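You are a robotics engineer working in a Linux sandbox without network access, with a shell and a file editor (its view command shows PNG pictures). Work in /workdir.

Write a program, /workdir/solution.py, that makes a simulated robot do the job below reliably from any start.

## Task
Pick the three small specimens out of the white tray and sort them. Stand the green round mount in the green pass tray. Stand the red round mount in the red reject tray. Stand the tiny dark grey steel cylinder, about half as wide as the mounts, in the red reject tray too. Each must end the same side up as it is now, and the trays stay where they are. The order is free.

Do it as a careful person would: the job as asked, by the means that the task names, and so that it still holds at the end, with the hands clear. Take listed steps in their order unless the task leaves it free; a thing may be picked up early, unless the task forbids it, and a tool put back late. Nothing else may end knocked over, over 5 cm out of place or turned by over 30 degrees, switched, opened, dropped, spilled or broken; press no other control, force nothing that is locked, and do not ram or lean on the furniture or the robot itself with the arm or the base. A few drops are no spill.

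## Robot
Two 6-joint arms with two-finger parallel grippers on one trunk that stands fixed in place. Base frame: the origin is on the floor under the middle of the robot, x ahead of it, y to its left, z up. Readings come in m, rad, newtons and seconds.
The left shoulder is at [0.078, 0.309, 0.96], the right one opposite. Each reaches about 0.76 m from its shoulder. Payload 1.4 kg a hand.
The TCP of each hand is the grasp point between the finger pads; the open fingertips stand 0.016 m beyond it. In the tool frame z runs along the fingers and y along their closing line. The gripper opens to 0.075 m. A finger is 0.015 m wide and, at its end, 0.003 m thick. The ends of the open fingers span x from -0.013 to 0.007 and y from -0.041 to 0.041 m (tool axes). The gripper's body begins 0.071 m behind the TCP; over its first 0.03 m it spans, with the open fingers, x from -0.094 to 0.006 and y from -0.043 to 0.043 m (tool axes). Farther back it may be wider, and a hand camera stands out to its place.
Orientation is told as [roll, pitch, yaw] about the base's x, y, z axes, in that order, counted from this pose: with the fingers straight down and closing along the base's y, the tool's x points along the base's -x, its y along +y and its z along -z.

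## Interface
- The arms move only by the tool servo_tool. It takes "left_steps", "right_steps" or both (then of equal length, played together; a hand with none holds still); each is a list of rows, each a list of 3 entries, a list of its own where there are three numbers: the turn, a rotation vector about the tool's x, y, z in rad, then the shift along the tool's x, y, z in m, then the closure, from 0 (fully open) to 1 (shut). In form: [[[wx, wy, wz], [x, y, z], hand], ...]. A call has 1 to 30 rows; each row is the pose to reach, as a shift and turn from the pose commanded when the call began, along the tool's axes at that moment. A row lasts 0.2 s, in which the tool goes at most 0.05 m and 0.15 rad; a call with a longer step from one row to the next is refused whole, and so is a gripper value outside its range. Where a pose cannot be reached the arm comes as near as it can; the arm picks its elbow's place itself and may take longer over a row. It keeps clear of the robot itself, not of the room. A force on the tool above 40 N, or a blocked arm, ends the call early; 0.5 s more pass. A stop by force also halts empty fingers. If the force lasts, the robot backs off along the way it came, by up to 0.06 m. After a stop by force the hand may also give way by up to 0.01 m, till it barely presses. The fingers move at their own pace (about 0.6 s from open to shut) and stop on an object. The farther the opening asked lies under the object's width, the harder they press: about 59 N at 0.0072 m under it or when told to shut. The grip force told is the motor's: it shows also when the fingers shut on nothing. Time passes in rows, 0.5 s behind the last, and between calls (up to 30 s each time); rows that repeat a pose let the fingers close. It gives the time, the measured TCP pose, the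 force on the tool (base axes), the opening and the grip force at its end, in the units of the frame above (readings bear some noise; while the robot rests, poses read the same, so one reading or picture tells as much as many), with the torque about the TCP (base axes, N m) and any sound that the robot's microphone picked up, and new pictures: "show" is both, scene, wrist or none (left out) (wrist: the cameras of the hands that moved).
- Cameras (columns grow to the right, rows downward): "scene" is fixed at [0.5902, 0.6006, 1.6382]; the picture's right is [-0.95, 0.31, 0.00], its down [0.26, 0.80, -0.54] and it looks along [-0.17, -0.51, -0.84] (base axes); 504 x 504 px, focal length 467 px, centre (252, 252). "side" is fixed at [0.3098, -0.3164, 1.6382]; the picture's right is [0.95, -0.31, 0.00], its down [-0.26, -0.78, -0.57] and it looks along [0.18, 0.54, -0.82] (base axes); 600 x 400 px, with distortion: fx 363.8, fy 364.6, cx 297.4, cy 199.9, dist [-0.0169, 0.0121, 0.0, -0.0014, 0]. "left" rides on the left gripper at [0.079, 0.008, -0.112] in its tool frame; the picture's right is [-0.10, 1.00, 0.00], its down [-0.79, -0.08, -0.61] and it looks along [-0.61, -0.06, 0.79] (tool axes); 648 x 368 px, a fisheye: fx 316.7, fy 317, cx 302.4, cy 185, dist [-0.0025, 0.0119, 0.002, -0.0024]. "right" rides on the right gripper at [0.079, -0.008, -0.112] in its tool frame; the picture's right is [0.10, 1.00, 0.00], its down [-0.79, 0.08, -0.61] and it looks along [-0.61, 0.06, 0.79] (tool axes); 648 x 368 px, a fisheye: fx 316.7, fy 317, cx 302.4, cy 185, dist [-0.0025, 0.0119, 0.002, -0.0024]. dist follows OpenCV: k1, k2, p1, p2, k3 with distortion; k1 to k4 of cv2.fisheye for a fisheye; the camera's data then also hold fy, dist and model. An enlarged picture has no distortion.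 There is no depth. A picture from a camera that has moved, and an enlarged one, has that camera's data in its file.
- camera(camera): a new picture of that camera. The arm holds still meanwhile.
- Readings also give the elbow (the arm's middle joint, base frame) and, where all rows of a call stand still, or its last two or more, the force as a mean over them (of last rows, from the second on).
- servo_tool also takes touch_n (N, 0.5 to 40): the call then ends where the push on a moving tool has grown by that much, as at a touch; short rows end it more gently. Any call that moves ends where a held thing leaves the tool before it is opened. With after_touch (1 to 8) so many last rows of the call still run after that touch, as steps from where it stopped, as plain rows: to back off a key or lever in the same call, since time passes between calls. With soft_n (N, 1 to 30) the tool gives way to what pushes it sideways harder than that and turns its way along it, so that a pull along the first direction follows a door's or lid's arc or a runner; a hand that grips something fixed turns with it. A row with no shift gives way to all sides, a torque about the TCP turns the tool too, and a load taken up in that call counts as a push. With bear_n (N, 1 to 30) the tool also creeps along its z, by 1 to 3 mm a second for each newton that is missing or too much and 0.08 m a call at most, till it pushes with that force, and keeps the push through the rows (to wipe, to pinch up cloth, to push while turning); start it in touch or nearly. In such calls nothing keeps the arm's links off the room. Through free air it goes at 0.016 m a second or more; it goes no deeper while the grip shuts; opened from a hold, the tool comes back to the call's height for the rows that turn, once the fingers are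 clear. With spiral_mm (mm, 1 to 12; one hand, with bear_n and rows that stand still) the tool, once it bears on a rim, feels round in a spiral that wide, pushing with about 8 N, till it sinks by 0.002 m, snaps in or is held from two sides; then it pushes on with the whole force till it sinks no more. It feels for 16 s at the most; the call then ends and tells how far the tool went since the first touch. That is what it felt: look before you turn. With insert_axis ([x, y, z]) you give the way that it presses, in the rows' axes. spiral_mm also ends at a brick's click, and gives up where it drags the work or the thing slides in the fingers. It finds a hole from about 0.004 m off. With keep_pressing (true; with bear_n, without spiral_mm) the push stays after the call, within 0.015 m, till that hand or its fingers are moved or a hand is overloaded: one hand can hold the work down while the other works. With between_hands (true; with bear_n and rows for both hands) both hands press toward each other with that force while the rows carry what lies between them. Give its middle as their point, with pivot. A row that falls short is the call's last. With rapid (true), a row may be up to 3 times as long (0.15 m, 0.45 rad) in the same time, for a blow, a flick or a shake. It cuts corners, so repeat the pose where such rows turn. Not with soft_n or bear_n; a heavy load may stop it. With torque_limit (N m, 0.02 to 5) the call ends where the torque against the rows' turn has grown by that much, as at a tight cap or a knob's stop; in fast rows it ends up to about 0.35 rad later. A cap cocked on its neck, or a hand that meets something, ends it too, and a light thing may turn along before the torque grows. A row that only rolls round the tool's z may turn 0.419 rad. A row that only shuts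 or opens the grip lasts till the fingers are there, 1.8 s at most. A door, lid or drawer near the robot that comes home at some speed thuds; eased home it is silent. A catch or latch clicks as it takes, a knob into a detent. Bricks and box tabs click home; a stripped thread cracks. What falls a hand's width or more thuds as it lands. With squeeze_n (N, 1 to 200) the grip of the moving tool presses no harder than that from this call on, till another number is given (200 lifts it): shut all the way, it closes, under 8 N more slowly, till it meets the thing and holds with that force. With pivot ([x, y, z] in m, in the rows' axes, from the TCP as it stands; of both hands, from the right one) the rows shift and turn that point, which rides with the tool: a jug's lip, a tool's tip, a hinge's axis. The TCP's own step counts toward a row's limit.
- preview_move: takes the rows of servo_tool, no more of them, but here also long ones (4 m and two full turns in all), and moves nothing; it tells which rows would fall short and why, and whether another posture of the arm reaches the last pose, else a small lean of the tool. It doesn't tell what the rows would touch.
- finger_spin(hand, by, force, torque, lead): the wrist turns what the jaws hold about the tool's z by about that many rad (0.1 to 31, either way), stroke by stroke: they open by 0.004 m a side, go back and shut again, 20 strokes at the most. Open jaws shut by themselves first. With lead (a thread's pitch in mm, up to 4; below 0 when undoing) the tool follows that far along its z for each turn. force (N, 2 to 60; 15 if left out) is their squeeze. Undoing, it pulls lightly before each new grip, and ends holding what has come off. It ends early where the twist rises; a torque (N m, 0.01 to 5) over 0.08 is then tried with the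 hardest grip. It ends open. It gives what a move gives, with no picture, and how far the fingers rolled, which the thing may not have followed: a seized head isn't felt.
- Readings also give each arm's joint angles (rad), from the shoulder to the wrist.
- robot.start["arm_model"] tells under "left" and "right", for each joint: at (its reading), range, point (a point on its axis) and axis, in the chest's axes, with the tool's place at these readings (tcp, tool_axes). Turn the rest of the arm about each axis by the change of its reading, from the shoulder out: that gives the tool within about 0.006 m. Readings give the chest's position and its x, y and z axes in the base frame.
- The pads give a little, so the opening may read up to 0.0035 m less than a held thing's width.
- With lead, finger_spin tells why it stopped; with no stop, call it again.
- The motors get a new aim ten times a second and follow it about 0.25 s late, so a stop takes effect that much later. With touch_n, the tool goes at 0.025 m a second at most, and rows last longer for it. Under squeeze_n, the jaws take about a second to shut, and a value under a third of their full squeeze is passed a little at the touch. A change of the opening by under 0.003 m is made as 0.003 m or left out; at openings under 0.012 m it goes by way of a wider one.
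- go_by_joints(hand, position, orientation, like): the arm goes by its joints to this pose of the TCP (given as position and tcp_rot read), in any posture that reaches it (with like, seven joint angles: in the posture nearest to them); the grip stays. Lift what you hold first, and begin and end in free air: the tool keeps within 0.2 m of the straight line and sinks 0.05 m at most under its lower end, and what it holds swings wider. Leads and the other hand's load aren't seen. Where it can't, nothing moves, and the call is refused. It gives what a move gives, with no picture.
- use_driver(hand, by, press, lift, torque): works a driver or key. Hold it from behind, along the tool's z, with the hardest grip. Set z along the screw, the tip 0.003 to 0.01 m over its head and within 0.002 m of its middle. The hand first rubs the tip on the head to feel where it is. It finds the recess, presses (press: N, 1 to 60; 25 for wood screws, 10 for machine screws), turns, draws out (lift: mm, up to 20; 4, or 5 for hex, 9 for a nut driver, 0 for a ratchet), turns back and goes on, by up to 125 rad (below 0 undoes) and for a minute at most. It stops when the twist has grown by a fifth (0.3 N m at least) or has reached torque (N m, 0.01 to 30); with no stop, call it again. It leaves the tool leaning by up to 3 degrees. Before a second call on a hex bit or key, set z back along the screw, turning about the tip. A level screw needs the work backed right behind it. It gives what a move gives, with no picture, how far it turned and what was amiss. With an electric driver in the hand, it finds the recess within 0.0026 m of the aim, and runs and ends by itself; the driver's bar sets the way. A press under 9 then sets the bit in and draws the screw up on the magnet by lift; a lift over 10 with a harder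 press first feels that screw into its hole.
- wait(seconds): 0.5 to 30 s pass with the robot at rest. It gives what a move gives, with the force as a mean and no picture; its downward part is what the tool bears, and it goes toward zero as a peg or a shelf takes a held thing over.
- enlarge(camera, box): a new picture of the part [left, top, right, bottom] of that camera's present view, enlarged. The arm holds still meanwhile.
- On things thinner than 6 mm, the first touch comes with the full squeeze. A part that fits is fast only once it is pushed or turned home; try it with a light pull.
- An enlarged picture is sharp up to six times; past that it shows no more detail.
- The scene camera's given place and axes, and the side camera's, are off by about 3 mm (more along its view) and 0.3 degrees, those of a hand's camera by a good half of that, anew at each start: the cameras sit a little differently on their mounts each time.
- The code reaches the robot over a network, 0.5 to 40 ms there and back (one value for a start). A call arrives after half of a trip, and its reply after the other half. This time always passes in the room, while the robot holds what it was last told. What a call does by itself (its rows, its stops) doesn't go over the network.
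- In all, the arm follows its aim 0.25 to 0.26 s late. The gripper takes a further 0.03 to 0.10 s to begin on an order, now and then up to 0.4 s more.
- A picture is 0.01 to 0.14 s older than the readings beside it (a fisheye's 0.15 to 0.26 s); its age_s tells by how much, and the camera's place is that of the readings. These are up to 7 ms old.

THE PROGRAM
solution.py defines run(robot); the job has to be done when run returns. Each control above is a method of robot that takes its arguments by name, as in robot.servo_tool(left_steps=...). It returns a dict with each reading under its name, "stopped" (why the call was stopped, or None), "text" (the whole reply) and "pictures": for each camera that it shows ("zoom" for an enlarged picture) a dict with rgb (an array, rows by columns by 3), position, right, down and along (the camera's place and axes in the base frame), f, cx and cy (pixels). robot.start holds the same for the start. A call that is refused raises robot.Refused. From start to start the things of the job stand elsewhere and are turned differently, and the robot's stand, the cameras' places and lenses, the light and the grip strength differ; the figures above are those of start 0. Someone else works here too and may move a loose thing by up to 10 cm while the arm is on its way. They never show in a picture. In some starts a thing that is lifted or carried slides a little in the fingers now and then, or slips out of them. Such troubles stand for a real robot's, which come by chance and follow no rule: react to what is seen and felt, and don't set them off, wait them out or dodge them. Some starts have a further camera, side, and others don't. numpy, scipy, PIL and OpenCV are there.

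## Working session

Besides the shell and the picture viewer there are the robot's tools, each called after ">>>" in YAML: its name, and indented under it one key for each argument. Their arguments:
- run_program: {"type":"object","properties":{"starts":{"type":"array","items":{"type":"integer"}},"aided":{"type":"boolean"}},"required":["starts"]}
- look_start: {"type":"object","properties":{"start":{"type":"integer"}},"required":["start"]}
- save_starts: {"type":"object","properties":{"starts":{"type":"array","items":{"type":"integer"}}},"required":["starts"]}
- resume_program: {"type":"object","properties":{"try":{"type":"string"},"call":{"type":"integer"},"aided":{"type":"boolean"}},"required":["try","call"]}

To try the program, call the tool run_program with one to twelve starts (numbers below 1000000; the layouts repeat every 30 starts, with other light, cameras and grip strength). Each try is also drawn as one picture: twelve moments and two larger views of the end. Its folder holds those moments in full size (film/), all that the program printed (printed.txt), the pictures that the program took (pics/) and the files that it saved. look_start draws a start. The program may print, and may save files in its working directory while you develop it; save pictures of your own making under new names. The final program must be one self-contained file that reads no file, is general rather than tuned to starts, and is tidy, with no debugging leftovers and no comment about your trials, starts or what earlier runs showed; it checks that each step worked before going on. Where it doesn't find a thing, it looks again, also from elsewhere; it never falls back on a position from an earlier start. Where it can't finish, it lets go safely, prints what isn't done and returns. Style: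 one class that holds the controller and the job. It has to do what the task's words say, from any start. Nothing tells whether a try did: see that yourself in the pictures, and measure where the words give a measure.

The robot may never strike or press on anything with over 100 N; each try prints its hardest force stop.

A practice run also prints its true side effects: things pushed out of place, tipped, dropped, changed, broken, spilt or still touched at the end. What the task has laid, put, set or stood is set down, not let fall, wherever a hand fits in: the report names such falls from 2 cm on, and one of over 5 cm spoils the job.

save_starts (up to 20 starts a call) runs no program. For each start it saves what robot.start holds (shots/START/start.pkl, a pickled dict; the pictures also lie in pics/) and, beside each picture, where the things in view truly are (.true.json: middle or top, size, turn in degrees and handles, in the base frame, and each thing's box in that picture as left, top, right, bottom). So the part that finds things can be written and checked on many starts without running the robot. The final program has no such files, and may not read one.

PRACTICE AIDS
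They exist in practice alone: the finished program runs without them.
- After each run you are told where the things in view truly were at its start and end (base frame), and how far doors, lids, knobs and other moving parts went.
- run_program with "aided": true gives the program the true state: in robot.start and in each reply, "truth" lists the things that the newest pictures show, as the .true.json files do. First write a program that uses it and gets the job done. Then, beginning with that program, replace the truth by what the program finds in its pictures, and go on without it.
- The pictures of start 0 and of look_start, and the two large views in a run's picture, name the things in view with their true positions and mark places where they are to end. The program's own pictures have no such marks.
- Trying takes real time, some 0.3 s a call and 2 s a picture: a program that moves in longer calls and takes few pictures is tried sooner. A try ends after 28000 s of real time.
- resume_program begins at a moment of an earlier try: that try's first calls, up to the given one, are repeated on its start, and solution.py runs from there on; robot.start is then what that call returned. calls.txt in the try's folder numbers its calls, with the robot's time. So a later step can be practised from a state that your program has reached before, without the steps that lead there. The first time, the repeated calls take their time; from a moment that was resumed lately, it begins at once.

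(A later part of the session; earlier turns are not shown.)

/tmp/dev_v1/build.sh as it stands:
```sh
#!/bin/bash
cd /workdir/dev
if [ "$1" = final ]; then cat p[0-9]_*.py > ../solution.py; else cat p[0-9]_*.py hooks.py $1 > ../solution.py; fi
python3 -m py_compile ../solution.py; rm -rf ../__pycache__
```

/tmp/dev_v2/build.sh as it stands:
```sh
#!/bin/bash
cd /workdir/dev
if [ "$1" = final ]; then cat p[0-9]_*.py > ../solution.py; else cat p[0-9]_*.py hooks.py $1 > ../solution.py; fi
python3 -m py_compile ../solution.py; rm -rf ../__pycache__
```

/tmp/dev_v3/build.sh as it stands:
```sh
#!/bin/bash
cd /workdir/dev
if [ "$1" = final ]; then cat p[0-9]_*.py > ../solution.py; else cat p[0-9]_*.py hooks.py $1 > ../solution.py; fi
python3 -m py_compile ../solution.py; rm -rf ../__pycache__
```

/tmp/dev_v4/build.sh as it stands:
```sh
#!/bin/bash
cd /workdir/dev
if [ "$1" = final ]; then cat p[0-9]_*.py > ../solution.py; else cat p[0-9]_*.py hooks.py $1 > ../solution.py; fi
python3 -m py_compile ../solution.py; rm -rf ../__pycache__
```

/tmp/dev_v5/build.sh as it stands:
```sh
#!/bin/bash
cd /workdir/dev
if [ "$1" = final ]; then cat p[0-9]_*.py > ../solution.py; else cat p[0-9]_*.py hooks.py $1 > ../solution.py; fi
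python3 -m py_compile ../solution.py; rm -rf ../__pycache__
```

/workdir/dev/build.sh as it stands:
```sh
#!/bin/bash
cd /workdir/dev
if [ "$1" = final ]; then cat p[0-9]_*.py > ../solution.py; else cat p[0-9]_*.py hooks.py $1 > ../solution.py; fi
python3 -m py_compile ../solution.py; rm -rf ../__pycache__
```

>>> run_program:
  starts: [20,21,22,23,24,25,26,27,28,29]

```text
start 20: the program ran to its end; ended at 157 s after 132 calls; force stops 0; side effects: none; picture: runs/018_start20/film.png
truly, at the start (base frame, m): etched resin mount middle [0.473, 0.388, 0.814], turned -61.0 degrees; green pass tray middle [0.489, -0.136, 0.811], turned 40.0 degrees; polished resin mount middle [0.527, 0.336, 0.814], turned -101.0 degrees; red reject tray middle [0.481, 0.151, 0.811], turned 106.0 degrees; bolt section middle [0.48, 0.286, 0.809], turned 180.0 degrees; spectrometer power switch middle [0.565, -0.07, 0.885], turned to 0.0 degrees (shut 0.0, open 70.0); spectrometer spark button middle [0.573, 0.15, 0.89], slid to -0.0 (shut 0.0, open 0.003); spectrometer setting sample middle [0.52, 0.656, 0.807], turned -100.0 degrees; white mount tray middle [0.5, 0.336, 0.807], turned -90.0 degrees
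truly, at the end (base frame, m): etched resin mount middle [0.472, -0.129, 0.814], turned -61.0 degrees; green pass tray middle [0.489, -0.136, 0.811], turned 40.0 degrees; polished resin mount middle [0.483, 0.117, 0.814], turned -102.0 degrees; red reject tray middle [0.481, 0.151, 0.811], turned 106.0 degrees; bolt section middle [0.47, 0.166, 0.809], turned 176.0 degrees; white mount tray middle [0.5, 0.336, 0.807], turned -90.0 degrees; steel test disc middle [0.493, -0.638, 0.811], turned -93.0 degrees; spectrometer setting sample middle [0.52, 0.656, 0.807], turned -100.0 degrees; steel test disc middle [0.547, -0.638, 0.811], turned -106.0 degrees; steel test disc middle [0.493, -0.7, 0.811], turned -109.0 degrees; micro tester start button middle [0.653, -0.43, 0.865], slid to -0.0 (shut 0.0, open 0.003); micro tester power switch middle [0.645, -0.52, 0.858], turned to 0.0 degrees (shut 0.0, open 70.0); blue disc tray middle [0.52, -0.7, 0.807], turned -90.0 degrees; steel test disc middle [0.547, -0.7, 0.811], turned -110.0 degrees; steel test disc middle [0.493, -0.762, 0.811], turned -90.0 degrees; spectrometer spark button middle [0.573, 0.15, 0.89], slid to -0.0 (shut 0.0, open 0.003)
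truly, parts that move: spectrometer power switch turns from 0 (shut) to 70 (open) degrees: 0 at the start, 0 to 0 on the way, 0 at the end; spectrometer spark button slides from 0 (shut) to 3 (open) mm: -0 at the start, -0 to -0 on the way, -0 at the end; micro tester start button slides from 0 (shut) to 3 (open) mm: -0 at the start, -0 to -0 on the way, -0 at the end; micro tester power switch turns from 0 (shut) to 70 (open) degrees: 0 at the start, 0 to 0 on the way, 0 at the end; second hardness bench drawer slides from 0 (shut) to 380 (open) mm: 0 at the start, 0 to 0 on the way, 0 at the end; spark stand clamp lever turns from -4 (shut) to 100 (open) degrees: 100 at the start, 100 to 100 on the way, 100 at the end; microscope focus dial turns from 0 (shut) to 240 (open) degrees: 0 at the start, 0 to 0 on the way, 0 at the end; microscope picture button slides from 0 (shut) to 3 (open) mm: -0 at the start, -0 to -0 on the way, -0 at the end
Trouble: the steel cylinder is not where it was.

start 21: the program ran to its end; ended at 140 s after 116 calls; force stops 0; side effects: none; picture: runs/018_start21/film.png
truly, at the start (base frame, m): etched resin mount middle [0.473, 0.397, 0.814], turned -61.0 degrees; green pass tray middle [0.502, -0.1, 0.811], turned 3.0 degrees; polished resin mount middle [0.527, 0.345, 0.814], turned -101.0 degrees; red reject tray middle [0.524, 0.126, 0.811], turned -91.0 degrees; bolt section middle [0.48, 0.295, 0.809], turned 180.0 degrees; spectrometer power switch middle [0.565, -0.07, 0.885], turned to 0.0 degrees (shut 0.0, open 70.0); spectrometer spark button middle [0.573, 0.15, 0.89], slid to -0.0 (shut 0.0, open 0.003); spectrometer setting sample middle [0.52, 0.665, 0.807], turned -100.0 degrees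; white mount tray middle [0.5, 0.345, 0.807], turned -90.0 degrees
truly, at the end (base frame, m): etched resin mount middle [0.489, -0.097, 0.814], turned -44.0 degrees; green pass tray middle [0.502, -0.1, 0.811], turned 3.0 degrees; polished resin mount middle [0.526, 0.092, 0.814], turned -103.0 degrees; red reject tray middle [0.524, 0.126, 0.811], turned -91.0 degrees; bolt section middle [0.529, 0.141, 0.809], turned -180.0 degrees; white mount tray middle [0.5, 0.345, 0.807], turned -90.0 degrees; steel test disc middle [0.493, -0.638, 0.811], turned -93.0 degrees; spectrometer setting sample middle [0.52, 0.665, 0.807], turned -100.0 degrees; steel test disc middle [0.547, -0.638, 0.811], turned -106.0 degrees; steel test disc middle [0.493, -0.7, 0.811], turned -109.0 degrees; blue disc tray middle [0.52, -0.7, 0.807], turned -90.0 degrees; micro tester start button middle [0.653, -0.43, 0.865], slid to -0.0 (shut 0.0, open 0.003); micro tester power switch middle [0.645, -0.52, 0.858], turned to 0.0 degrees (shut 0.0, open 70.0); steel test disc middle [0.547, -0.7, 0.811], turned -110.0 degrees; steel test disc middle [0.493, -0.762, 0.811], turned -90.0 degrees; spectrometer spark button middle [0.573, 0.15, 0.89], slid to -0.0 (shut 0.0, open 0.003)
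truly, parts that move: spectrometer power switch turns from 0 (shut) to 70 (open) degrees: 0 at the start, 0 to 0 on the way, 0 at the end; spectrometer spark button slides from 0 (shut) to 3 (open) mm: -0 at the start, -0 to -0 on the way, -0 at the end; micro tester start button slides from 0 (shut) to 3 (open) mm: -0 at the start, -0 to -0 on the way, -0 at the end; micro tester power switch turns from 0 (shut) to 70 (open) degrees: 0 at the start, 0 to 0 on the way, 0 at the end; second hardness bench drawer slides from 0 (shut) to 380 (open) mm: 0 at the start, 0 to 0 on the way, 0 at the end; microscope picture button slides from 0 (shut) to 3 (open) mm: -0 at the start, -0 to -0 on the way, -0 at the end; microscope focus dial turns from 0 (shut) to 240 (open) degrees: 0 at the start, 0 to 0 on the way, 0 at the end; third hardness bench drawer slides from 0 (shut) to 380 (open) mm: 0 at the start, 0 to 0 on the way, 0 at the end

start 22: the program ran to its end; ended at 144 s after 126 calls; force stops 0; side effects: none; picture: runs/018_start22/film.png
truly, at the start (base frame, m): etched resin mount middle [0.473, 0.055, 0.814], turned -61.0 degrees; green pass tray middle [0.481, -0.401, 0.811], turned 76.0 degrees; polished resin mount middle [0.527, 0.003, 0.814], turned -101.0 degrees; red reject tray middle [0.478, -0.203, 0.811], turned -105.0 degrees; bolt section middle [0.48, -0.047, 0.809], turned 180.0 degrees; spectrometer setting sample middle [0.52, 0.323, 0.807], turned -100.0 degrees; spectrometer power switch middle [0.565, -0.07, 0.885], turned to 0.0 degrees (shut 0.0, open 70.0); white mount tray middle [0.5, 0.003, 0.807], turned -90.0 degrees; spectrometer spark button middle [0.573, 0.15, 0.89], slid to -0.0 (shut 0.0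, open 0.003); micro tester start button middle [0.653, -0.43, 0.865], slid to -0.0 (shut 0.0, open 0.003); third hardness bench drawer middle [0.59, -0.36, 0.665], slid to 0.0 (shut 0.0, open 0.38)
truly, at the end (base frame, m): etched resin mount middle [0.496, -0.407, 0.814], turned -124.0 degrees; green pass tray middle [0.481, -0.401, 0.811], turned 76.0 degrees; polished resin mount middle [0.478, -0.173, 0.814], turned -102.0 degrees; red reject tray middle [0.478, -0.203, 0.811], turned -105.0 degrees; bolt section middle [0.47, -0.223, 0.809], turned -180.0 degrees; steel test disc middle [0.493, -0.638, 0.811], turned -93.0 degrees; spectrometer setting sample middle [0.52, 0.323, 0.807], turned -100.0 degrees; steel test disc middle [0.493, -0.7, 0.811], turned -109.0 degrees; steel test disc middle [0.547, -0.638, 0.811], turned -106.0 degrees; blue disc tray middle [0.52, -0.7, 0.807], turned -90.0 degrees; steel test disc middle [0.547, -0.7, 0.811], turned -110.0 degrees; micro tester power switch middle [0.645, -0.52, 0.858], turned to 0.0 degrees (shut 0.0, open 70.0); steel test disc middle [0.493, -0.762, 0.811], turned -90.0 degrees; micro tester start button middle [0.653, -0.43, 0.865], slid to -0.0 (shut 0.0, open 0.003); steel test disc middle [0.547, -0.762, 0.811], turned -97.0 degrees; spectrometer spark button middle [0.573, 0.15, 0.89], slid to -0.0 (shut 0.0, open 0.003)
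truly, parts that move: spectrometer power switch turns from 0 (shut) to 70 (open) degrees: 0 at the start, 0 to 0 on the way, 0 at the end; spectrometer spark button slides from 0 (shut) to 3 (open) mm: -0 at the start, -0 to -0 on the way, -0 at the end; micro tester start button slides from 0 (shut) to 3 (open) mm: -0 at the start, -0 to -0 on the way, -0 at the end; third hardness bench drawer slides from 0 (shut) to 380 (open) mm: 0 at the start, 0 to 0 on the way, 0 at the end; micro tester power switch turns from 0 (shut) to 70 (open) degrees: 0 at the start, 0 to 0 on the way, 0 at the end; second hardness bench drawer slides from 0 (shut) to 380 (open) mm: 0 at the start, 0 to 0 on the way, 0 at the end; diamond plunger slides from 0 (shut) to 35 (open) mm: 0 at the start, 0 to 0 on the way, 0 at the end

start 23: the program ran to its end; ended at 143 s after 116 calls; force stops 0; side effects: none; picture: runs/018_start23/film.png
truly, at the start (base frame, m): etched resin mount middle [0.423, 0.379, 0.814], turned -61.0 degrees; green pass tray middle [0.434, -0.167, 0.811], turned 157.0 degrees; polished resin mount middle [0.477, 0.327, 0.814], turned -101.0 degrees; red reject tray middle [0.445, 0.05, 0.811], turned 103.0 degrees; bolt section middle [0.43, 0.277, 0.809], turned 180.0 degrees; white mount tray middle [0.45, 0.327, 0.807], turned -90.0 degrees; spectrometer spark button middle [0.523, 0.2, 0.89], slid to -0.0 (shut 0.0, open 0.003); spectrometer power switch middle [0.515, -0.02, 0.885], turned to 0.0 degrees (shut 0.0, open 70.0); second hardness bench drawer middle [0.54, 0.31, 0.665], slid to 0.0 (shut 0.0, open 0.38); spectrometer setting sample middle [0.47, 0.647, 0.807], turned -100.0 degrees
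truly, at the end (base frame, m): etched resin mount middle [0.418, -0.169, 0.814], turned -43.0 degrees; green pass tray middle [0.434, -0.167, 0.811], turned 157.0 degrees; polished resin mount middle [0.445, 0.016, 0.814], turned -101.0 degrees; red reject tray middle [0.445, 0.05, 0.811], turned 103.0 degrees; bolt section middle [0.44, 0.066, 0.809], turned -180.0 degrees; white mount tray middle [0.45, 0.327, 0.807], turned -90.0 degrees; steel test disc middle [0.443, -0.588, 0.811], turned -93.0 degrees; steel test disc middle [0.443, -0.65, 0.811], turned -109.0 degrees; steel test disc middle [0.497, -0.588, 0.811], turned -106.0 degrees; spectrometer setting sample middle [0.47, 0.647, 0.807], turned -100.0 degrees; blue disc tray middle [0.47, -0.65, 0.807], turned -90.0 degrees; steel test disc middle [0.497, -0.65, 0.811], turned -110.0 degrees; micro tester power switch middle [0.595, -0.47, 0.858], turned to 0.0 degrees (shut 0.0, open 70.0); steel test disc middle [0.443, -0.712, 0.811], turned -90.0 degrees; spectrometer spark button middle [0.523, 0.2, 0.89], slid to -0.0 (shut 0.0, open 0.003); micro tester start button middle [0.603, -0.38, 0.865], slid to -0.0 (shut 0.0, open 0.003)
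truly, parts that move: spectrometer spark button slides from 0 (shut) to 3 (open) mm: -0 at the start, -0 to -0 on the way, -0 at the end; spectrometer power switch turns from 0 (shut) to 70 (open) degrees: 0 at the start, 0 to 0 on the way, 0 at the end; second hardness bench drawer slides from 0 (shut) to 380 (open) mm: 0 at the start, 0 to 0 on the way, 0 at the end; micro tester power switch turns from 0 (shut) to 70 (open) degrees: 0 at the start, 0 to 0 on the way, 0 at the end; micro tester start button slides from 0 (shut) to 3 (open) mm: -0 at the start, -0 to -0 on the way, -0 at the end; third hardness bench drawer slides from 0 (shut) to 380 (open) mm: 0 at the start, 0 to 0 on the way, 0 at the end

start 24: the program ran to its end; ended at 144 s after 116 calls; force stops 0; side effects: none; picture: runs/018_start24/film.png
truly, at the start (base frame, m): etched resin mount middle [0.423, 0.422, 0.814], turned -61.0 degrees; green pass tray middle [0.459, -0.097, 0.811], turned -81.0 degrees; polished resin mount middle [0.477, 0.37, 0.814], turned -101.0 degrees; red reject tray middle [0.464, 0.124, 0.811], turned 88.0 degrees; bolt section middle [0.43, 0.32, 0.809], turned 180.0 degrees; white mount tray middle [0.45, 0.37, 0.807], turned -90.0 degrees; spectrometer power switch middle [0.515, -0.02, 0.885], turned to 0.0 degrees (shut 0.0, open 70.0); spectrometer spark button middle [0.523, 0.2, 0.89], slid to -0.0 (shut 0.0, open 0.003); second hardness bench drawer middle [0.54, 0.31, 0.665], slid to 0.0 (shut 0.0, open 0.38); spectrometer setting sample middle [0.47, 0.69, 0.807], turned -100.0 degrees
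truly, at the end (base frame, m): etched resin mount middle [0.457, -0.102, 0.814], turned -31.0 degrees; green pass tray middle [0.459, -0.097, 0.811], turned -81.0 degrees; polished resin mount middle [0.464, 0.091, 0.814], turned -103.0 degrees; red reject tray middle [0.464, 0.124, 0.811], turned 88.0 degrees; bolt section middle [0.466, 0.141, 0.809], turned 179.0 degrees; white mount tray middle [0.45, 0.37, 0.807], turned -90.0 degrees; steel test disc middle [0.443, -0.588, 0.811], turned -93.0 degrees; steel test disc middle [0.497, -0.588, 0.811], turned -106.0 degrees; steel test disc middle [0.443, -0.65, 0.811], turned -109.0 degrees; blue disc tray middle [0.47, -0.65, 0.807], turned -90.0 degrees; micro tester power switch middle [0.595, -0.47, 0.858], turned to 0.0 degrees (shut 0.0, open 70.0); micro tester start button middle [0.603, -0.38, 0.865], slid to -0.0 (shut 0.0, open 0.003); steel test disc middle [0.497, -0.65, 0.811], turned -110.0 degrees; spectrometer setting sample middle [0.47, 0.69, 0.807], turned -100.0 degrees; steel test disc middle [0.443, -0.712, 0.811], turned -90.0 degrees; spectrometer spark button middle [0.523, 0.2, 0.89], slid to -0.0 (shut 0.0, open 0.003)
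truly, parts that move: spectrometer power switch turns from 0 (shut) to 70 (open) degrees: 0 at the start, 0 to 0 on the way, 0 at the end; spectrometer spark button slides from 0 (shut) to 3 (open) mm: -0 at the start, -0 to -0 on the way, -0 at the end; second hardness bench drawer slides from 0 (shut) to 380 (open) mm: 0 at the start, 0 to 0 on the way, 0 at the end; micro tester power switch turns from 0 (shut) to 70 (open) degrees: 0 at the start, 0 to 0 on the way, 0 at the end; micro tester start button slides from 0 (shut) to 3 (open) mm: -0 at the start, -0 to -0 on the way, -0 at the end; third hardness bench drawer slides from 0 (shut) to 380 (open) mm: 0 at the start, 0 to 0 on the way, 0 at the end

start 25: the program ran to its end; ended at 147 s after 127 calls; force stops 0; side effects: none; picture: runs/018_start25/film.png
truly, at the start (base frame, m): etched resin mount middle [0.523, 0.018, 0.814], turned -61.0 degrees; green pass tray middle [0.536, -0.54, 0.811], turned -9.0 degrees; polished resin mount middle [0.577, -0.034, 0.814], turned -101.0 degrees; red reject tray middle [0.576, -0.275, 0.811], turned -18.0 degrees; bolt section middle [0.53, -0.084, 0.809], turned 180.0 degrees; spectrometer setting sample middle [0.57, 0.286, 0.807], turned -100.0 degrees; spectrometer power switch middle [0.615, -0.12, 0.885], turned to 0.0 degrees (shut 0.0, open 70.0); white mount tray middle [0.55, -0.034, 0.807], turned -90.0 degrees; spectrometer spark button middle [0.623, 0.1, 0.89], slid to -0.0 (shut 0.0, open 0.003)
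truly, at the end (base frame, m): etched resin mount middle [0.535, -0.541, 0.814], turned -123.0 degrees; green pass tray middle [0.536, -0.54, 0.811], turned -9.0 degrees; polished resin mount middle [0.602, -0.287, 0.814], turned -103.0 degrees; red reject tray middle [0.576, -0.275, 0.811], turned -18.0 degrees; bolt section middle [0.548, -0.266, 0.809], turned 178.0 degrees; spectrometer setting sample middle [0.57, 0.286, 0.807], turned -100.0 degrees; steel test disc middle [0.543, -0.688, 0.811], turned -93.0 degrees; steel test disc middle [0.597, -0.688, 0.811], turned -106.0 degrees; steel test disc middle [0.543, -0.75, 0.811], turned -109.0 degrees; micro tester start button middle [0.703, -0.48, 0.865], slid to -0.0 (shut 0.0, open 0.003)
truly, parts that move: spectrometer power switch turns from 0 (shut) to 70 (open) degrees: 0 at the start, 0 to 0 on the way, 0 at the end; spectrometer spark button slides from 0 (shut) to 3 (open) mm: -0 at the start, -0 to -0 on the way, -0 at the end; second hardness bench drawer slides from 0 (shut) to 380 (open) mm: 0 at the start, 0 to 0 on the way, 0 at the end; third hardness bench drawer slides from 0 (shut) to 380 (open) mm: 0 at the start, 0 to 0 on the way, 0 at the end; micro tester start button slides from 0 (shut) to 3 (open) mm: -0 at the start, -0 to -0 on the way, -0 at the end; micro tester power switch turns from 0 (shut) to 70 (open) degrees: 0 at the start, 0 to 0 on the way, 0 at the end; diamond plunger slides from 0 (shut) to 35 (open) mm: 0 at the start, 0 to 0 on the way, 0 at the end; micro tester turret lever turns from 0 (shut) to 60 (open) degrees: 0 at the start, 0 to 0 on the way, 0 at the end

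start 26: the program ran to its end; ended at 143 s after 127 calls; force stops 0; side effects: none; picture: runs/018_start26/film.png
truly, at the start (base frame, m): etched resin mount middle [0.423, 0.316, 0.814], turned -61.0 degrees; green pass tray middle [0.468, -0.211, 0.811], turned 4.0 degrees; polished resin mount middle [0.477, 0.264, 0.814], turned -101.0 degrees; red reject tray middle [0.426, 0.079, 0.811], turned 172.0 degrees; bolt section middle [0.43, 0.214, 0.809], turned 180.0 degrees; white mount tray middle [0.45, 0.264, 0.807], turned -90.0 degrees; spectrometer spark button middle [0.523, 0.15, 0.89], slid to -0.0 (shut 0.0, open 0.003); spectrometer power switch middle [0.515, -0.07, 0.885], turned to 0.0 degrees (shut 0.0, open 70.0); second hardness bench drawer middle [0.54, 0.26, 0.665], slid to 0.0 (shut 0.0, open 0.38); spectrometer setting sample middle [0.47, 0.584, 0.807], turned -100.0 degrees
truly, at the end (base frame, m): etched resin mount middle [0.446, -0.203, 0.814], turned -152.0 degrees; green pass tray middle [0.468, -0.211, 0.811], turned 4.0 degrees; polished resin mount middle [0.446, 0.073, 0.814], turned -102.0 degrees; red reject tray middle [0.426, 0.079, 0.811], turned 172.0 degrees; bolt section middle [0.4, 0.077, 0.809], turned 179.0 degrees; steel test disc middle [0.443, -0.638, 0.811], turned -93.0 degrees; white mount tray middle [0.45, 0.264, 0.807], turned -90.0 degrees; spectrometer setting sample middle [0.47, 0.584, 0.807], turned -100.0 degrees; steel test disc middle [0.497, -0.638, 0.811], turned -106.0 degrees; steel test disc middle [0.443, -0.7, 0.811], turned -109.0 degrees; micro tester start button middle [0.603, -0.43, 0.865], slid to -0.0 (shut 0.0, open 0.003); micro tester power switch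 middle [0.595, -0.52, 0.858], turned to 0.0 degrees (shut 0.0, open 70.0); blue disc tray middle [0.47, -0.7, 0.807], turned -90.0 degrees; steel test disc middle [0.497, -0.7, 0.811], turned -110.0 degrees; steel test disc middle [0.443, -0.762, 0.811], turned -90.0 degrees; spectrometer spark button middle [0.523, 0.15, 0.89], slid to -0.0 (shut 0.0, open 0.003)
truly, parts that move: spectrometer spark button slides from 0 (shut) to 3 (open) mm: -0 at the start, -0 to -0 on the way, -0 at the end; spectrometer power switch turns from 0 (shut) to 70 (open) degrees: 0 at the start, 0 to 0 on the way, 0 at the end; second hardness bench drawer slides from 0 (shut) to 380 (open) mm: 0 at the start, 0 to 0 on the way, 0 at the end; microscope picture button slides from 0 (shut) to 3 (open) mm: -0 at the start, -0 to -0 on the way, -0 at the end; micro tester start button slides from 0 (shut) to 3 (open) mm: -0 at the start, -0 to -0 on the way, -0 at the end; micro tester power switch turns from 0 (shut) to 70 (open) degrees: 0 at the start, 0 to 0 on the way, 0 at the end; third hardness bench drawer slides from 0 (shut) to 380 (open) mm: 0 at the start, 0 to 0 on the way, 0 at the end

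start 27: the program ran to its end; ended at 150 s after 138 calls; force stops 0; side effects: none; picture: runs/018_start27/film.png
truly, at the start (base frame, m): etched resin mount middle [0.423, 0.404, 0.814], turned -61.0 degrees; green pass tray middle [0.418, -0.044, 0.811], turned -84.0 degrees; polished resin mount middle [0.477, 0.352, 0.814], turned -101.0 degrees; red reject tray middle [0.438, 0.14, 0.811], turned 179.0 degrees; bolt section middle [0.43, 0.302, 0.809], turned 180.0 degrees; spectrometer power switch middle [0.515, -0.02, 0.885], turned to 0.0 degrees (shut 0.0, open 70.0); spectrometer spark button middle [0.523, 0.2, 0.89], slid to -0.0 (shut 0.0, open 0.003); spectrometer setting sample middle [0.47, 0.672, 0.807], turned -100.0 degrees; white mount tray middle [0.45, 0.352, 0.807], turned -90.0 degrees
truly, at the end (base frame, m): etched resin mount middle [0.415, -0.049, 0.814], turned -16.0 degrees; green pass tray middle [0.418, -0.044, 0.811], turned -84.0 degrees; polished resin mount middle [0.457, 0.136, 0.814], turned -102.0 degrees; red reject tray middle [0.438, 0.14, 0.811], turned 179.0 degrees; bolt section middle [0.408, 0.135, 0.809], turned 178.0 degrees; white mount tray middle [0.45, 0.352, 0.807], turned -90.0 degrees; steel test disc middle [0.443, -0.588, 0.811], turned -93.0 degrees; steel test disc middle [0.497, -0.588, 0.811], turned -106.0 degrees; steel test disc middle [0.443, -0.65, 0.811], turned -109.0 degrees; blue disc tray middle [0.47, -0.65, 0.807], turned -90.0 degrees; spectrometer setting sample middle [0.47, 0.672, 0.807], turned -100.0 degrees; micro tester power switch middle [0.595, -0.47, 0.858], turned to 0.0 degrees (shut 0.0, open 70.0); steel test disc middle [0.497, -0.65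, 0.811], turned -110.0 degrees; micro tester start button middle [0.603, -0.38, 0.865], slid to -0.0 (shut 0.0, open 0.003); steel test disc middle [0.443, -0.712, 0.811], turned -90.0 degrees; spectrometer spark button middle [0.523, 0.2, 0.89], slid to -0.0 (shut 0.0, open 0.003)
truly, parts that move: spectrometer power switch turns from 0 (shut) to 70 (open) degrees: 0 at the start, 0 to 0 on the way, 0 at the end; spectrometer spark button slides from 0 (shut) to 3 (open) mm: -0 at the start, -0 to -0 on the way, -0 at the end; second hardness bench drawer slides from 0 (shut) to 380 (open) mm: 0 at the start, 0 to 0 on the way, 0 at the end; micro tester power switch turns from 0 (shut) to 70 (open) degrees: 0 at the start, 0 to 0 on the way, 0 at the end; micro tester start button slides from 0 (shut) to 3 (open) mm: -0 at the start, -0 to -0 on the way, -0 at the end; third hardness bench drawer slides from 0 (shut) to 380 (open) mm: 0 at the start, 0 to 0 on the way, 0 at the end
Trouble: the steel cylinder is not where it was.

start 28: the program ran to its end; ended at 207 s after 162 calls; force stops 0; side effects: none; picture: runs/018_start28/film.png
truly, at the start (base frame, m): etched resin mount middle [0.423, 0.322, 0.814], turned -61.0 degrees; green pass tray middle [0.483, -0.218, 0.811], turned 97.0 degrees; polished resin mount middle [0.477, 0.27, 0.814], turned -101.0 degrees; red reject tray middle [0.471, 0.08, 0.811], turned 86.0 degrees; bolt section middle [0.43, 0.22, 0.809], turned 180.0 degrees; white mount tray middle [0.45, 0.27, 0.807], turned -90.0 degrees; spectrometer spark button middle [0.523, 0.15, 0.89], slid to -0.0 (shut 0.0, open 0.003); spectrometer power switch middle [0.515, -0.07, 0.885], turned to 0.0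 degrees (shut 0.0, open 70.0); second hardness bench drawer middle [0.54, 0.26, 0.665], slid to 0.0 (shut 0.0, open 0.38); spectrometer setting sample middle [0.47, 0.59, 0.807], turned -100.0 degrees
truly, at the end (base frame, m): etched resin mount middle [0.468, -0.207, 0.814], turned -60.0 degrees; green pass tray middle [0.472, -0.176, 0.811], turned 88.0 degrees; polished resin mount middle [0.471, 0.047, 0.814], turned -102.0 degrees; red reject tray middle [0.471, 0.08, 0.811], turned 86.0 degrees; bolt section middle [0.473, 0.095, 0.809], turned 180.0 degrees; white mount tray middle [0.45, 0.27, 0.807], turned -90.0 degrees; steel test disc middle [0.443, -0.638, 0.811], turned -93.0 degrees; spectrometer setting sample middle [0.47, 0.59, 0.807], turned -100.0 degrees; steel test disc middle [0.497, -0.638, 0.811], turned -106.0 degrees; micro tester start button middle [0.603, -0.43, 0.865], slid to -0.0 (shut 0.0, open 0.003); micro tester power switch middle [0.595, -0.52, 0.858], turned to 0.0 degrees (shut 0.0, open 70.0); steel test disc middle [0.443, -0.7, 0.811], turned -109.0 degrees; blue disc tray middle [0.47, -0.7, 0.807], turned -90.0 degrees; steel test disc middle [0.497, -0.7, 0.811], turned -110.0 degrees; spectrometer spark button middle [0.523, 0.15, 0.89], slid to -0.0 (shut 0.0, open 0.003); steel test disc middle [0.443, -0.762, 0.811], turned -90.0 degrees
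truly, parts that move: spectrometer spark button slides from 0 (shut) to 3 (open) mm: -0 at the start, -0 to -0 on the way, -0 at the end; spectrometer power switch turns from 0 (shut) to 70 (open) degrees: 0 at the start, 0 to 0 on the way, 0 at the end; second hardness bench drawer slides from 0 (shut) to 380 (open) mm: 0 at the start, 0 to 0 on the way, 0 at the end; microscope picture button slides from 0 (shut) to 3 (open) mm: -0 at the start, -0 to -0 on the way, -0 at the end; micro tester start button slides from 0 (shut) to 3 (open) mm: -0 at the start, -0 to -0 on the way, -0 at the end; micro tester power switch turns from 0 (shut) to 70 (open) degrees: 0 at the start, 0 to 0 on the way, 0 at the end; third hardness bench drawer slides from 0 (shut) to 380 (open) mm: 0 at the start, 0 to 0 on the way, 0 at the end
Trouble: the green mount did not come to rest where it should.

start 29: the program ran to its end; ended at 191 s after 162 calls; force stops 0; side effects: none; picture: runs/018_start29/film.png
truly, at the start (base frame, m): etched resin mount middle [0.423, 0.33, 0.814], turned -61.0 degrees; green pass tray middle [0.463, -0.211, 0.811], turned 143.0 degrees; polished resin mount middle [0.477, 0.278, 0.814], turned -101.0 degrees; red reject tray middle [0.443, 0.061, 0.811], turned -95.0 degrees; bolt section middle [0.43, 0.228, 0.809], turned 180.0 degrees; spectrometer power switch middle [0.515, -0.02, 0.885], turned to 0.0 degrees (shut 0.0, open 70.0); spectrometer setting sample middle [0.47, 0.598, 0.807], turned -100.0 degrees; spectrometer spark button middle [0.523, 0.2, 0.89], slid to -0.0 (shut 0.0, open 0.003); white mount tray middle [0.45, 0.278, 0.807], turned -90.0 degrees
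truly, at the end (base frame, m): etched resin mount middle [0.444, -0.204, 0.814], turned -98.0 degrees; green pass tray middle [0.463, -0.211, 0.811], turned 143.0 degrees; polished resin mount middle [0.443, 0.026, 0.814], turned -102.0 degrees; red reject tray middle [0.443, 0.061, 0.811], turned -95.0 degrees; bolt section middle [0.443, 0.076, 0.809], turned -180.0 degrees; steel test disc middle [0.443, -0.588, 0.811], turned -93.0 degrees; white mount tray middle [0.45, 0.278, 0.807], turned -90.0 degrees; steel test disc middle [0.443, -0.65, 0.811], turned -109.0 degrees; steel test disc middle [0.497, -0.588, 0.811], turned -106.0 degrees; spectrometer setting sample middle [0.47, 0.598, 0.807], turned -100.0 degrees; blue disc tray middle [0.47, -0.65, 0.807], turned -90.0 degrees; spectrometer spark button middle [0.523, 0.2, 0.89], slid to -0.0 (shut 0.0, open 0.003); steel test disc middle [0.497, -0.65, 0.811], turned -110.0 degrees; micro tester power switch middle [0.595, -0.47, 0.858], turned to 0.0 degrees (shut 0.0, open 70.0); steel test disc middle [0.443, -0.712, 0.811], turned -90.0 degrees; micro tester start button middle [0.603, -0.38, 0.865], slid to -0.0 (shut 0.0, open 0.003)
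truly, parts that move: spectrometer power switch turns from 0 (shut) to 70 (open) degrees: 0 at the start, 0 to 0 on the way, 0 at the end; spectrometer spark button slides from 0 (shut) to 3 (open) mm: -0 at the start, -0 to -0 on the way, -0 at the end; second hardness bench drawer slides from 0 (shut) to 380 (open) mm: 0 at the start, 0 to 0 on the way, 0 at the end; micro tester power switch turns from 0 (shut) to 70 (open) degrees: 0 at the start, 0 to 0 on the way, 0 at the end; micro tester start button slides from 0 (shut) to 3 (open) mm: -0 at the start, -0 to -0 on the way, -0 at the end; third hardness bench drawer slides from 0 (shut) to 380 (open) mm: 0 at the start, 0 to 0 on the way, 0 at the end
Trouble: the green mount is not where it was.
Trouble: the left hand was stopped (stopped in row 5 (left hand): the held thing left the tool; the commanded pose is now the measured one).
Trouble: the green mount has left the fingers.
Trouble: the green mount has left the fingers.
```

```bash
cd /workdir; cmp solution.py runs/018_start28/solution.py && echo same; ls runs/018_start28 runs/018_start28/pics | head -80; sed -n 50,125p runs/018_start28/calls.txt | cut -c1-170
```

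```text
same
runs/018_start28:
calls.txt
film
film.png
pics
printed.txt
solution.py

runs/018_start28/pics:
000_left.json
000_left.png
000_right.json
000_right.png
000_scene.json
000_scene.png
000_side.json
000_side.png
004_scene.json
004_scene.png
005_side.json
005_side.png
006_zoom.json
006_zoom.png
007_scene.json
007_scene.png
008_side.json
008_side.png
009_scene.json
009_scene.png
010_side.json
010_side.png
013_zoom.json
013_zoom.png
014_left.json
014_left.png
018_zoom.json
018_zoom.png
024_zoom.json
024_zoom.png
033_left.json
033_left.png
048_zoom.json
048_zoom.png
051_left.json
051_left.png
055_zoom.json
055_zoom.png
061_zoom.json
061_zoom.png
072_left.json
072_left.png
100_zoom.json
100_zoom.png
103_left.json
103_left.png
107_zoom.json
107_zoom.png
112_zoom.json
112_zoom.png
124_left.json
124_left.png
140_zoom.json
140_zoom.png
144_left.json
144_left.png
147_zoom.json
147_zoom.png
153_zoom.json
153_zoom.png
163_left.json
163_left.png
176_zoom.json
176_zoom.png
180_scene.json
180_scene.png
181_side.json
181_side.png
182_scene.json
182_scene.png
183_side.json
50 62.6 s servo_tool
51 63.5 s servo_tool
52 63.5 s enlarge
53 64.7 s servo_tool
54 65.6 s servo_tool
55 66.6 s servo_tool
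56 68.7 s servo_tool
57 70.2 s servo_tool
58 71.3 s servo_tool
59 75.3 s servo_tool
60 79.2 s servo_tool
61 79.2 s camera
62 82.0 s servo_tool
63 83.5 s servo_tool
64 84.6 s servo_tool
65 85.5 s servo_tool
66 86.5 s servo_tool
67 87.6 s servo_tool
68 88.9 s servo_tool
69 90.0 s servo_tool
70 90.9 s servo_tool
71 92.0 s servo_tool
72 96.2 s servo_tool
73 100.3 s servo_tool
74 101.8 s servo_tool
75 102.9 s servo_tool
76 103.8 s servo_tool
77 104.8 s servo_tool
78 105.7 s servo_tool
79 106.6 s servo_tool
80 107.5 s servo_tool
81 109.0 s servo_tool
82 110.5 s servo_tool
83 111.5 s servo_tool
84 111.5 s enlarge
85 114.7 s servo_tool
86 114.8 s camera
87 118.3 s servo_tool
88 121.8 s servo_tool
89 121.8 s enlarge
90 123.2 s servo_tool
91 124.4 s servo_tool
92 125.3 s servo_tool
93 126.2 s servo_tool
94 126.2 s enlarge
95 127.5 s servo_tool
96 128.4 s servo_tool
97 129.3 s servo_tool
98 131.8 s servo_tool
99 133.3 s servo_tool
100 134.2 s servo_tool
101 138.4 s servo_tool
102 142.3 s servo_tool
103 143.4 s servo_tool
104 143.4 s camera
105 145.8 s servo_tool
106 146.9 s servo_tool
107 147.8 s servo_tool
108 148.9 s servo_tool
109 150.1 s servo_tool
110 151.2 s servo_tool
111 152.1 s servo_tool
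112 153.0 s servo_tool
113 153.9 s servo_tool
114 155.1 s servo_tool
115 156.6 s servo_tool
116 157.9 s servo_tool
117 158.8 s servo_tool
118 158.8 s enlarge
119 160.1 s servo_tool
120 164.2 s servo_tool
121 164.2 s camera
122 167.0 s servo_tool
123 168.8 s servo_tool
124 168.8 s enlarge
125 170.0 s servo_tool
```

View /workdir/runs/018_start28/film.png

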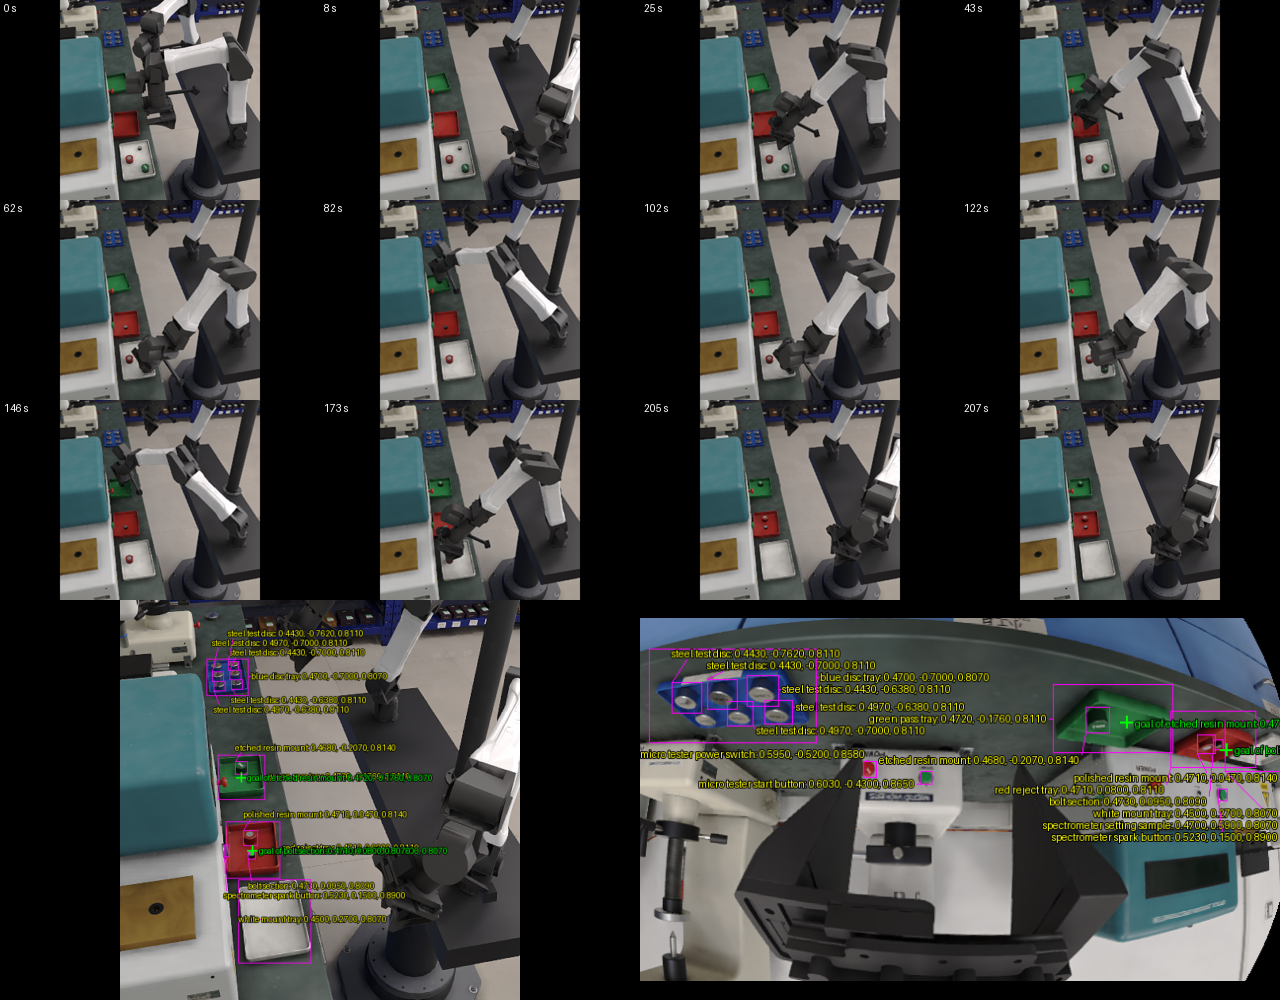

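```bash
cd /workdir/dev; rm -rf /tmp/dev_v6; cp -r /workdir/dev /tmp/dev_v6; cp ../solution.py /tmp/solution_run018.py; ./build.sh
```

```text
(no output)
```

>>> run_program:
  starts: [28,29]
  aided: true

```text
start 28: the program ran to its end; ended at 143 s after 129 calls; force stops 0; side effects: none; picture: runs/019_start28/film.png
truly, at the start (base frame, m): etched resin mount middle [0.423, 0.322, 0.814], turned -61.0 degrees; green pass tray middle [0.483, -0.218, 0.811], turned 97.0 degrees; polished resin mount middle [0.477, 0.27, 0.814], turned -101.0 degrees; red reject tray middle [0.471, 0.08, 0.811], turned 86.0 degrees; bolt section middle [0.43, 0.22, 0.809], turned 180.0 degrees; white mount tray middle [0.45, 0.27, 0.807], turned -90.0 degrees; spectrometer spark button middle [0.523, 0.15, 0.89], slid to -0.0 (shut 0.0, open 0.003); spectrometer power switch middle [0.515, -0.07, 0.885], turned to 0.0 degrees (shut 0.0, open 70.0); second hardness bench drawer middle [0.54, 0.26, 0.665], slid to 0.0 (shut 0.0, open 0.38); spectrometer setting sample middle [0.47, 0.59, 0.807], turned -100.0 degrees
truly, at the end (base frame, m): etched resin mount middle [0.476, -0.2, 0.814], turned -76.0 degrees; green pass tray middle [0.483, -0.218, 0.811], turned 97.0 degrees; polished resin mount middle [0.471, 0.047, 0.814], turned -102.0 degrees; red reject tray middle [0.471, 0.08, 0.811], turned 86.0 degrees; bolt section middle [0.476, 0.096, 0.809], turned 180.0 degrees; white mount tray middle [0.45, 0.27, 0.807], turned -90.0 degrees; steel test disc middle [0.443, -0.638, 0.811], turned -93.0 degrees; spectrometer setting sample middle [0.47, 0.59, 0.807], turned -100.0 degrees; steel test disc middle [0.497, -0.638, 0.811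], turned -106.0 degrees; micro tester start button middle [0.603, -0.43, 0.865], slid to -0.0 (shut 0.0, open 0.003); micro tester power switch middle [0.595, -0.52, 0.858], turned to 0.0 degrees (shut 0.0, open 70.0); steel test disc middle [0.443, -0.7, 0.811], turned -109.0 degrees; blue disc tray middle [0.47, -0.7, 0.807], turned -90.0 degrees; steel test disc middle [0.497, -0.7, 0.811], turned -110.0 degrees; spectrometer spark button middle [0.523, 0.15, 0.89], slid to -0.0 (shut 0.0, open 0.003); steel test disc middle [0.443, -0.762, 0.811], turned -90.0 degrees
truly, parts that move: spectrometer spark button slides from 0 (shut) to 3 (open) mm: -0 at the start, -0 to -0 on the way, -0 at the end; spectrometer power switch turns from 0 (shut) to 70 (open) degrees: 0 at the start, 0 to 0 on the way, 0 at the end; second hardness bench drawer slides from 0 (shut) to 380 (open) mm: 0 at the start, 0 to 0 on the way, 0 at the end; microscope picture button slides from 0 (shut) to 3 (open) mm: -0 at the start, -0 to -0 on the way, -0 at the end; micro tester start button slides from 0 (shut) to 3 (open) mm: -0 at the start, -0 to -0 on the way, -0 at the end; micro tester power switch turns from 0 (shut) to 70 (open) degrees: 0 at the start, 0 to 0 on the way, 0 at the end; third hardness bench drawer slides from 0 (shut) to 380 (open) mm: 0 at the start, 0 to 0 on the way, 0 at the end

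start 29: the program ran to its end; ended at 215 s after 183 calls; force stops 0; side effects: reject tray was pushed out of place; mount tray was pushed out of place; pass tray was pushed out of place; picture: runs/019_start29/film.png
truly, at the start (base frame, m): etched resin mount middle [0.423, 0.33, 0.814], turned -61.0 degrees; green pass tray middle [0.463, -0.211, 0.811], turned 143.0 degrees; polished resin mount middle [0.477, 0.278, 0.814], turned -101.0 degrees; red reject tray middle [0.443, 0.061, 0.811], turned -95.0 degrees; bolt section middle [0.43, 0.228, 0.809], turned 180.0 degrees; spectrometer power switch middle [0.515, -0.02, 0.885], turned to 0.0 degrees (shut 0.0, open 70.0); spectrometer setting sample middle [0.47, 0.598, 0.807], turned -100.0 degrees; spectrometer spark button middle [0.523, 0.2, 0.89], slid to -0.0 (shut 0.0, open 0.003); white mount tray middle [0.45, 0.278, 0.807], turned -90.0 degrees
truly, at the end (base frame, m): etched resin mount middle [0.398, 0.089, 0.814], turned -137.0 degrees; green pass tray middle [0.412, 0.08, 0.811], turned 106.0 degrees; polished resin mount middle [0.481, 0.384, 0.814], turned -104.0 degrees; red reject tray middle [0.44, 0.232, 0.811], turned -92.0 degrees; bolt section middle [0.437, 0.245, 0.809], turned 179.0 degrees; white mount tray middle [0.454, 0.387, 0.807], turned -92.0 degrees; steel test disc middle [0.443, -0.588, 0.811], turned -93.0 degrees; steel test disc middle [0.443, -0.65, 0.811], turned -109.0 degrees; steel test disc middle [0.497, -0.588, 0.811], turned -106.0 degrees; spectrometer setting sample middle [0.47, 0.598, 0.807], turned -100.0 degrees; blue disc tray middle [0.47, -0.65, 0.807], turned -90.0 degrees; spectrometer spark button middle [0.523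, 0.2, 0.89], slid to -0.0 (shut 0.0, open 0.003); steel test disc middle [0.497, -0.65, 0.811], turned -110.0 degrees; micro tester power switch middle [0.595, -0.47, 0.858], turned to 0.0 degrees (shut 0.0, open 70.0); steel test disc middle [0.443, -0.712, 0.811], turned -90.0 degrees; micro tester start button middle [0.603, -0.38, 0.865], slid to -0.0 (shut 0.0, open 0.003)
truly, parts that move: spectrometer power switch turns from 0 (shut) to 70 (open) degrees: 0 at the start, 0 to 0 on the way, 0 at the end; spectrometer spark button slides from 0 (shut) to 3 (open) mm: -0 at the start, -0 to -0 on the way, -0 at the end; second hardness bench drawer slides from 0 (shut) to 380 (open) mm: 0 at the start, 0 to 0 on the way, 0 at the end; micro tester power switch turns from 0 (shut) to 70 (open) degrees: 0 at the start, 0 to 0 on the way, 0 at the end; micro tester start button slides from 0 (shut) to 3 (open) mm: -0 at the start, -0 to -0 on the way, -0 at the end; third hardness bench drawer slides from 0 (shut) to 380 (open) mm: 0 at the start, 0 to 0 on the way, 0 at the end
Trouble: the green mount did not come to rest where it should.
Trouble: the steel cylinder is not where it was.
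Trouble: the white tray is not where it was.
Trouble: the white tray is not where it was.
Trouble: the white tray is not where it was.
Trouble: the white tray is not where it was.
Trouble: the white tray is not where it was.
Trouble: the white tray is not where it was.
Not done: the red mount is not seen standing in the red tray with its top side up.
```

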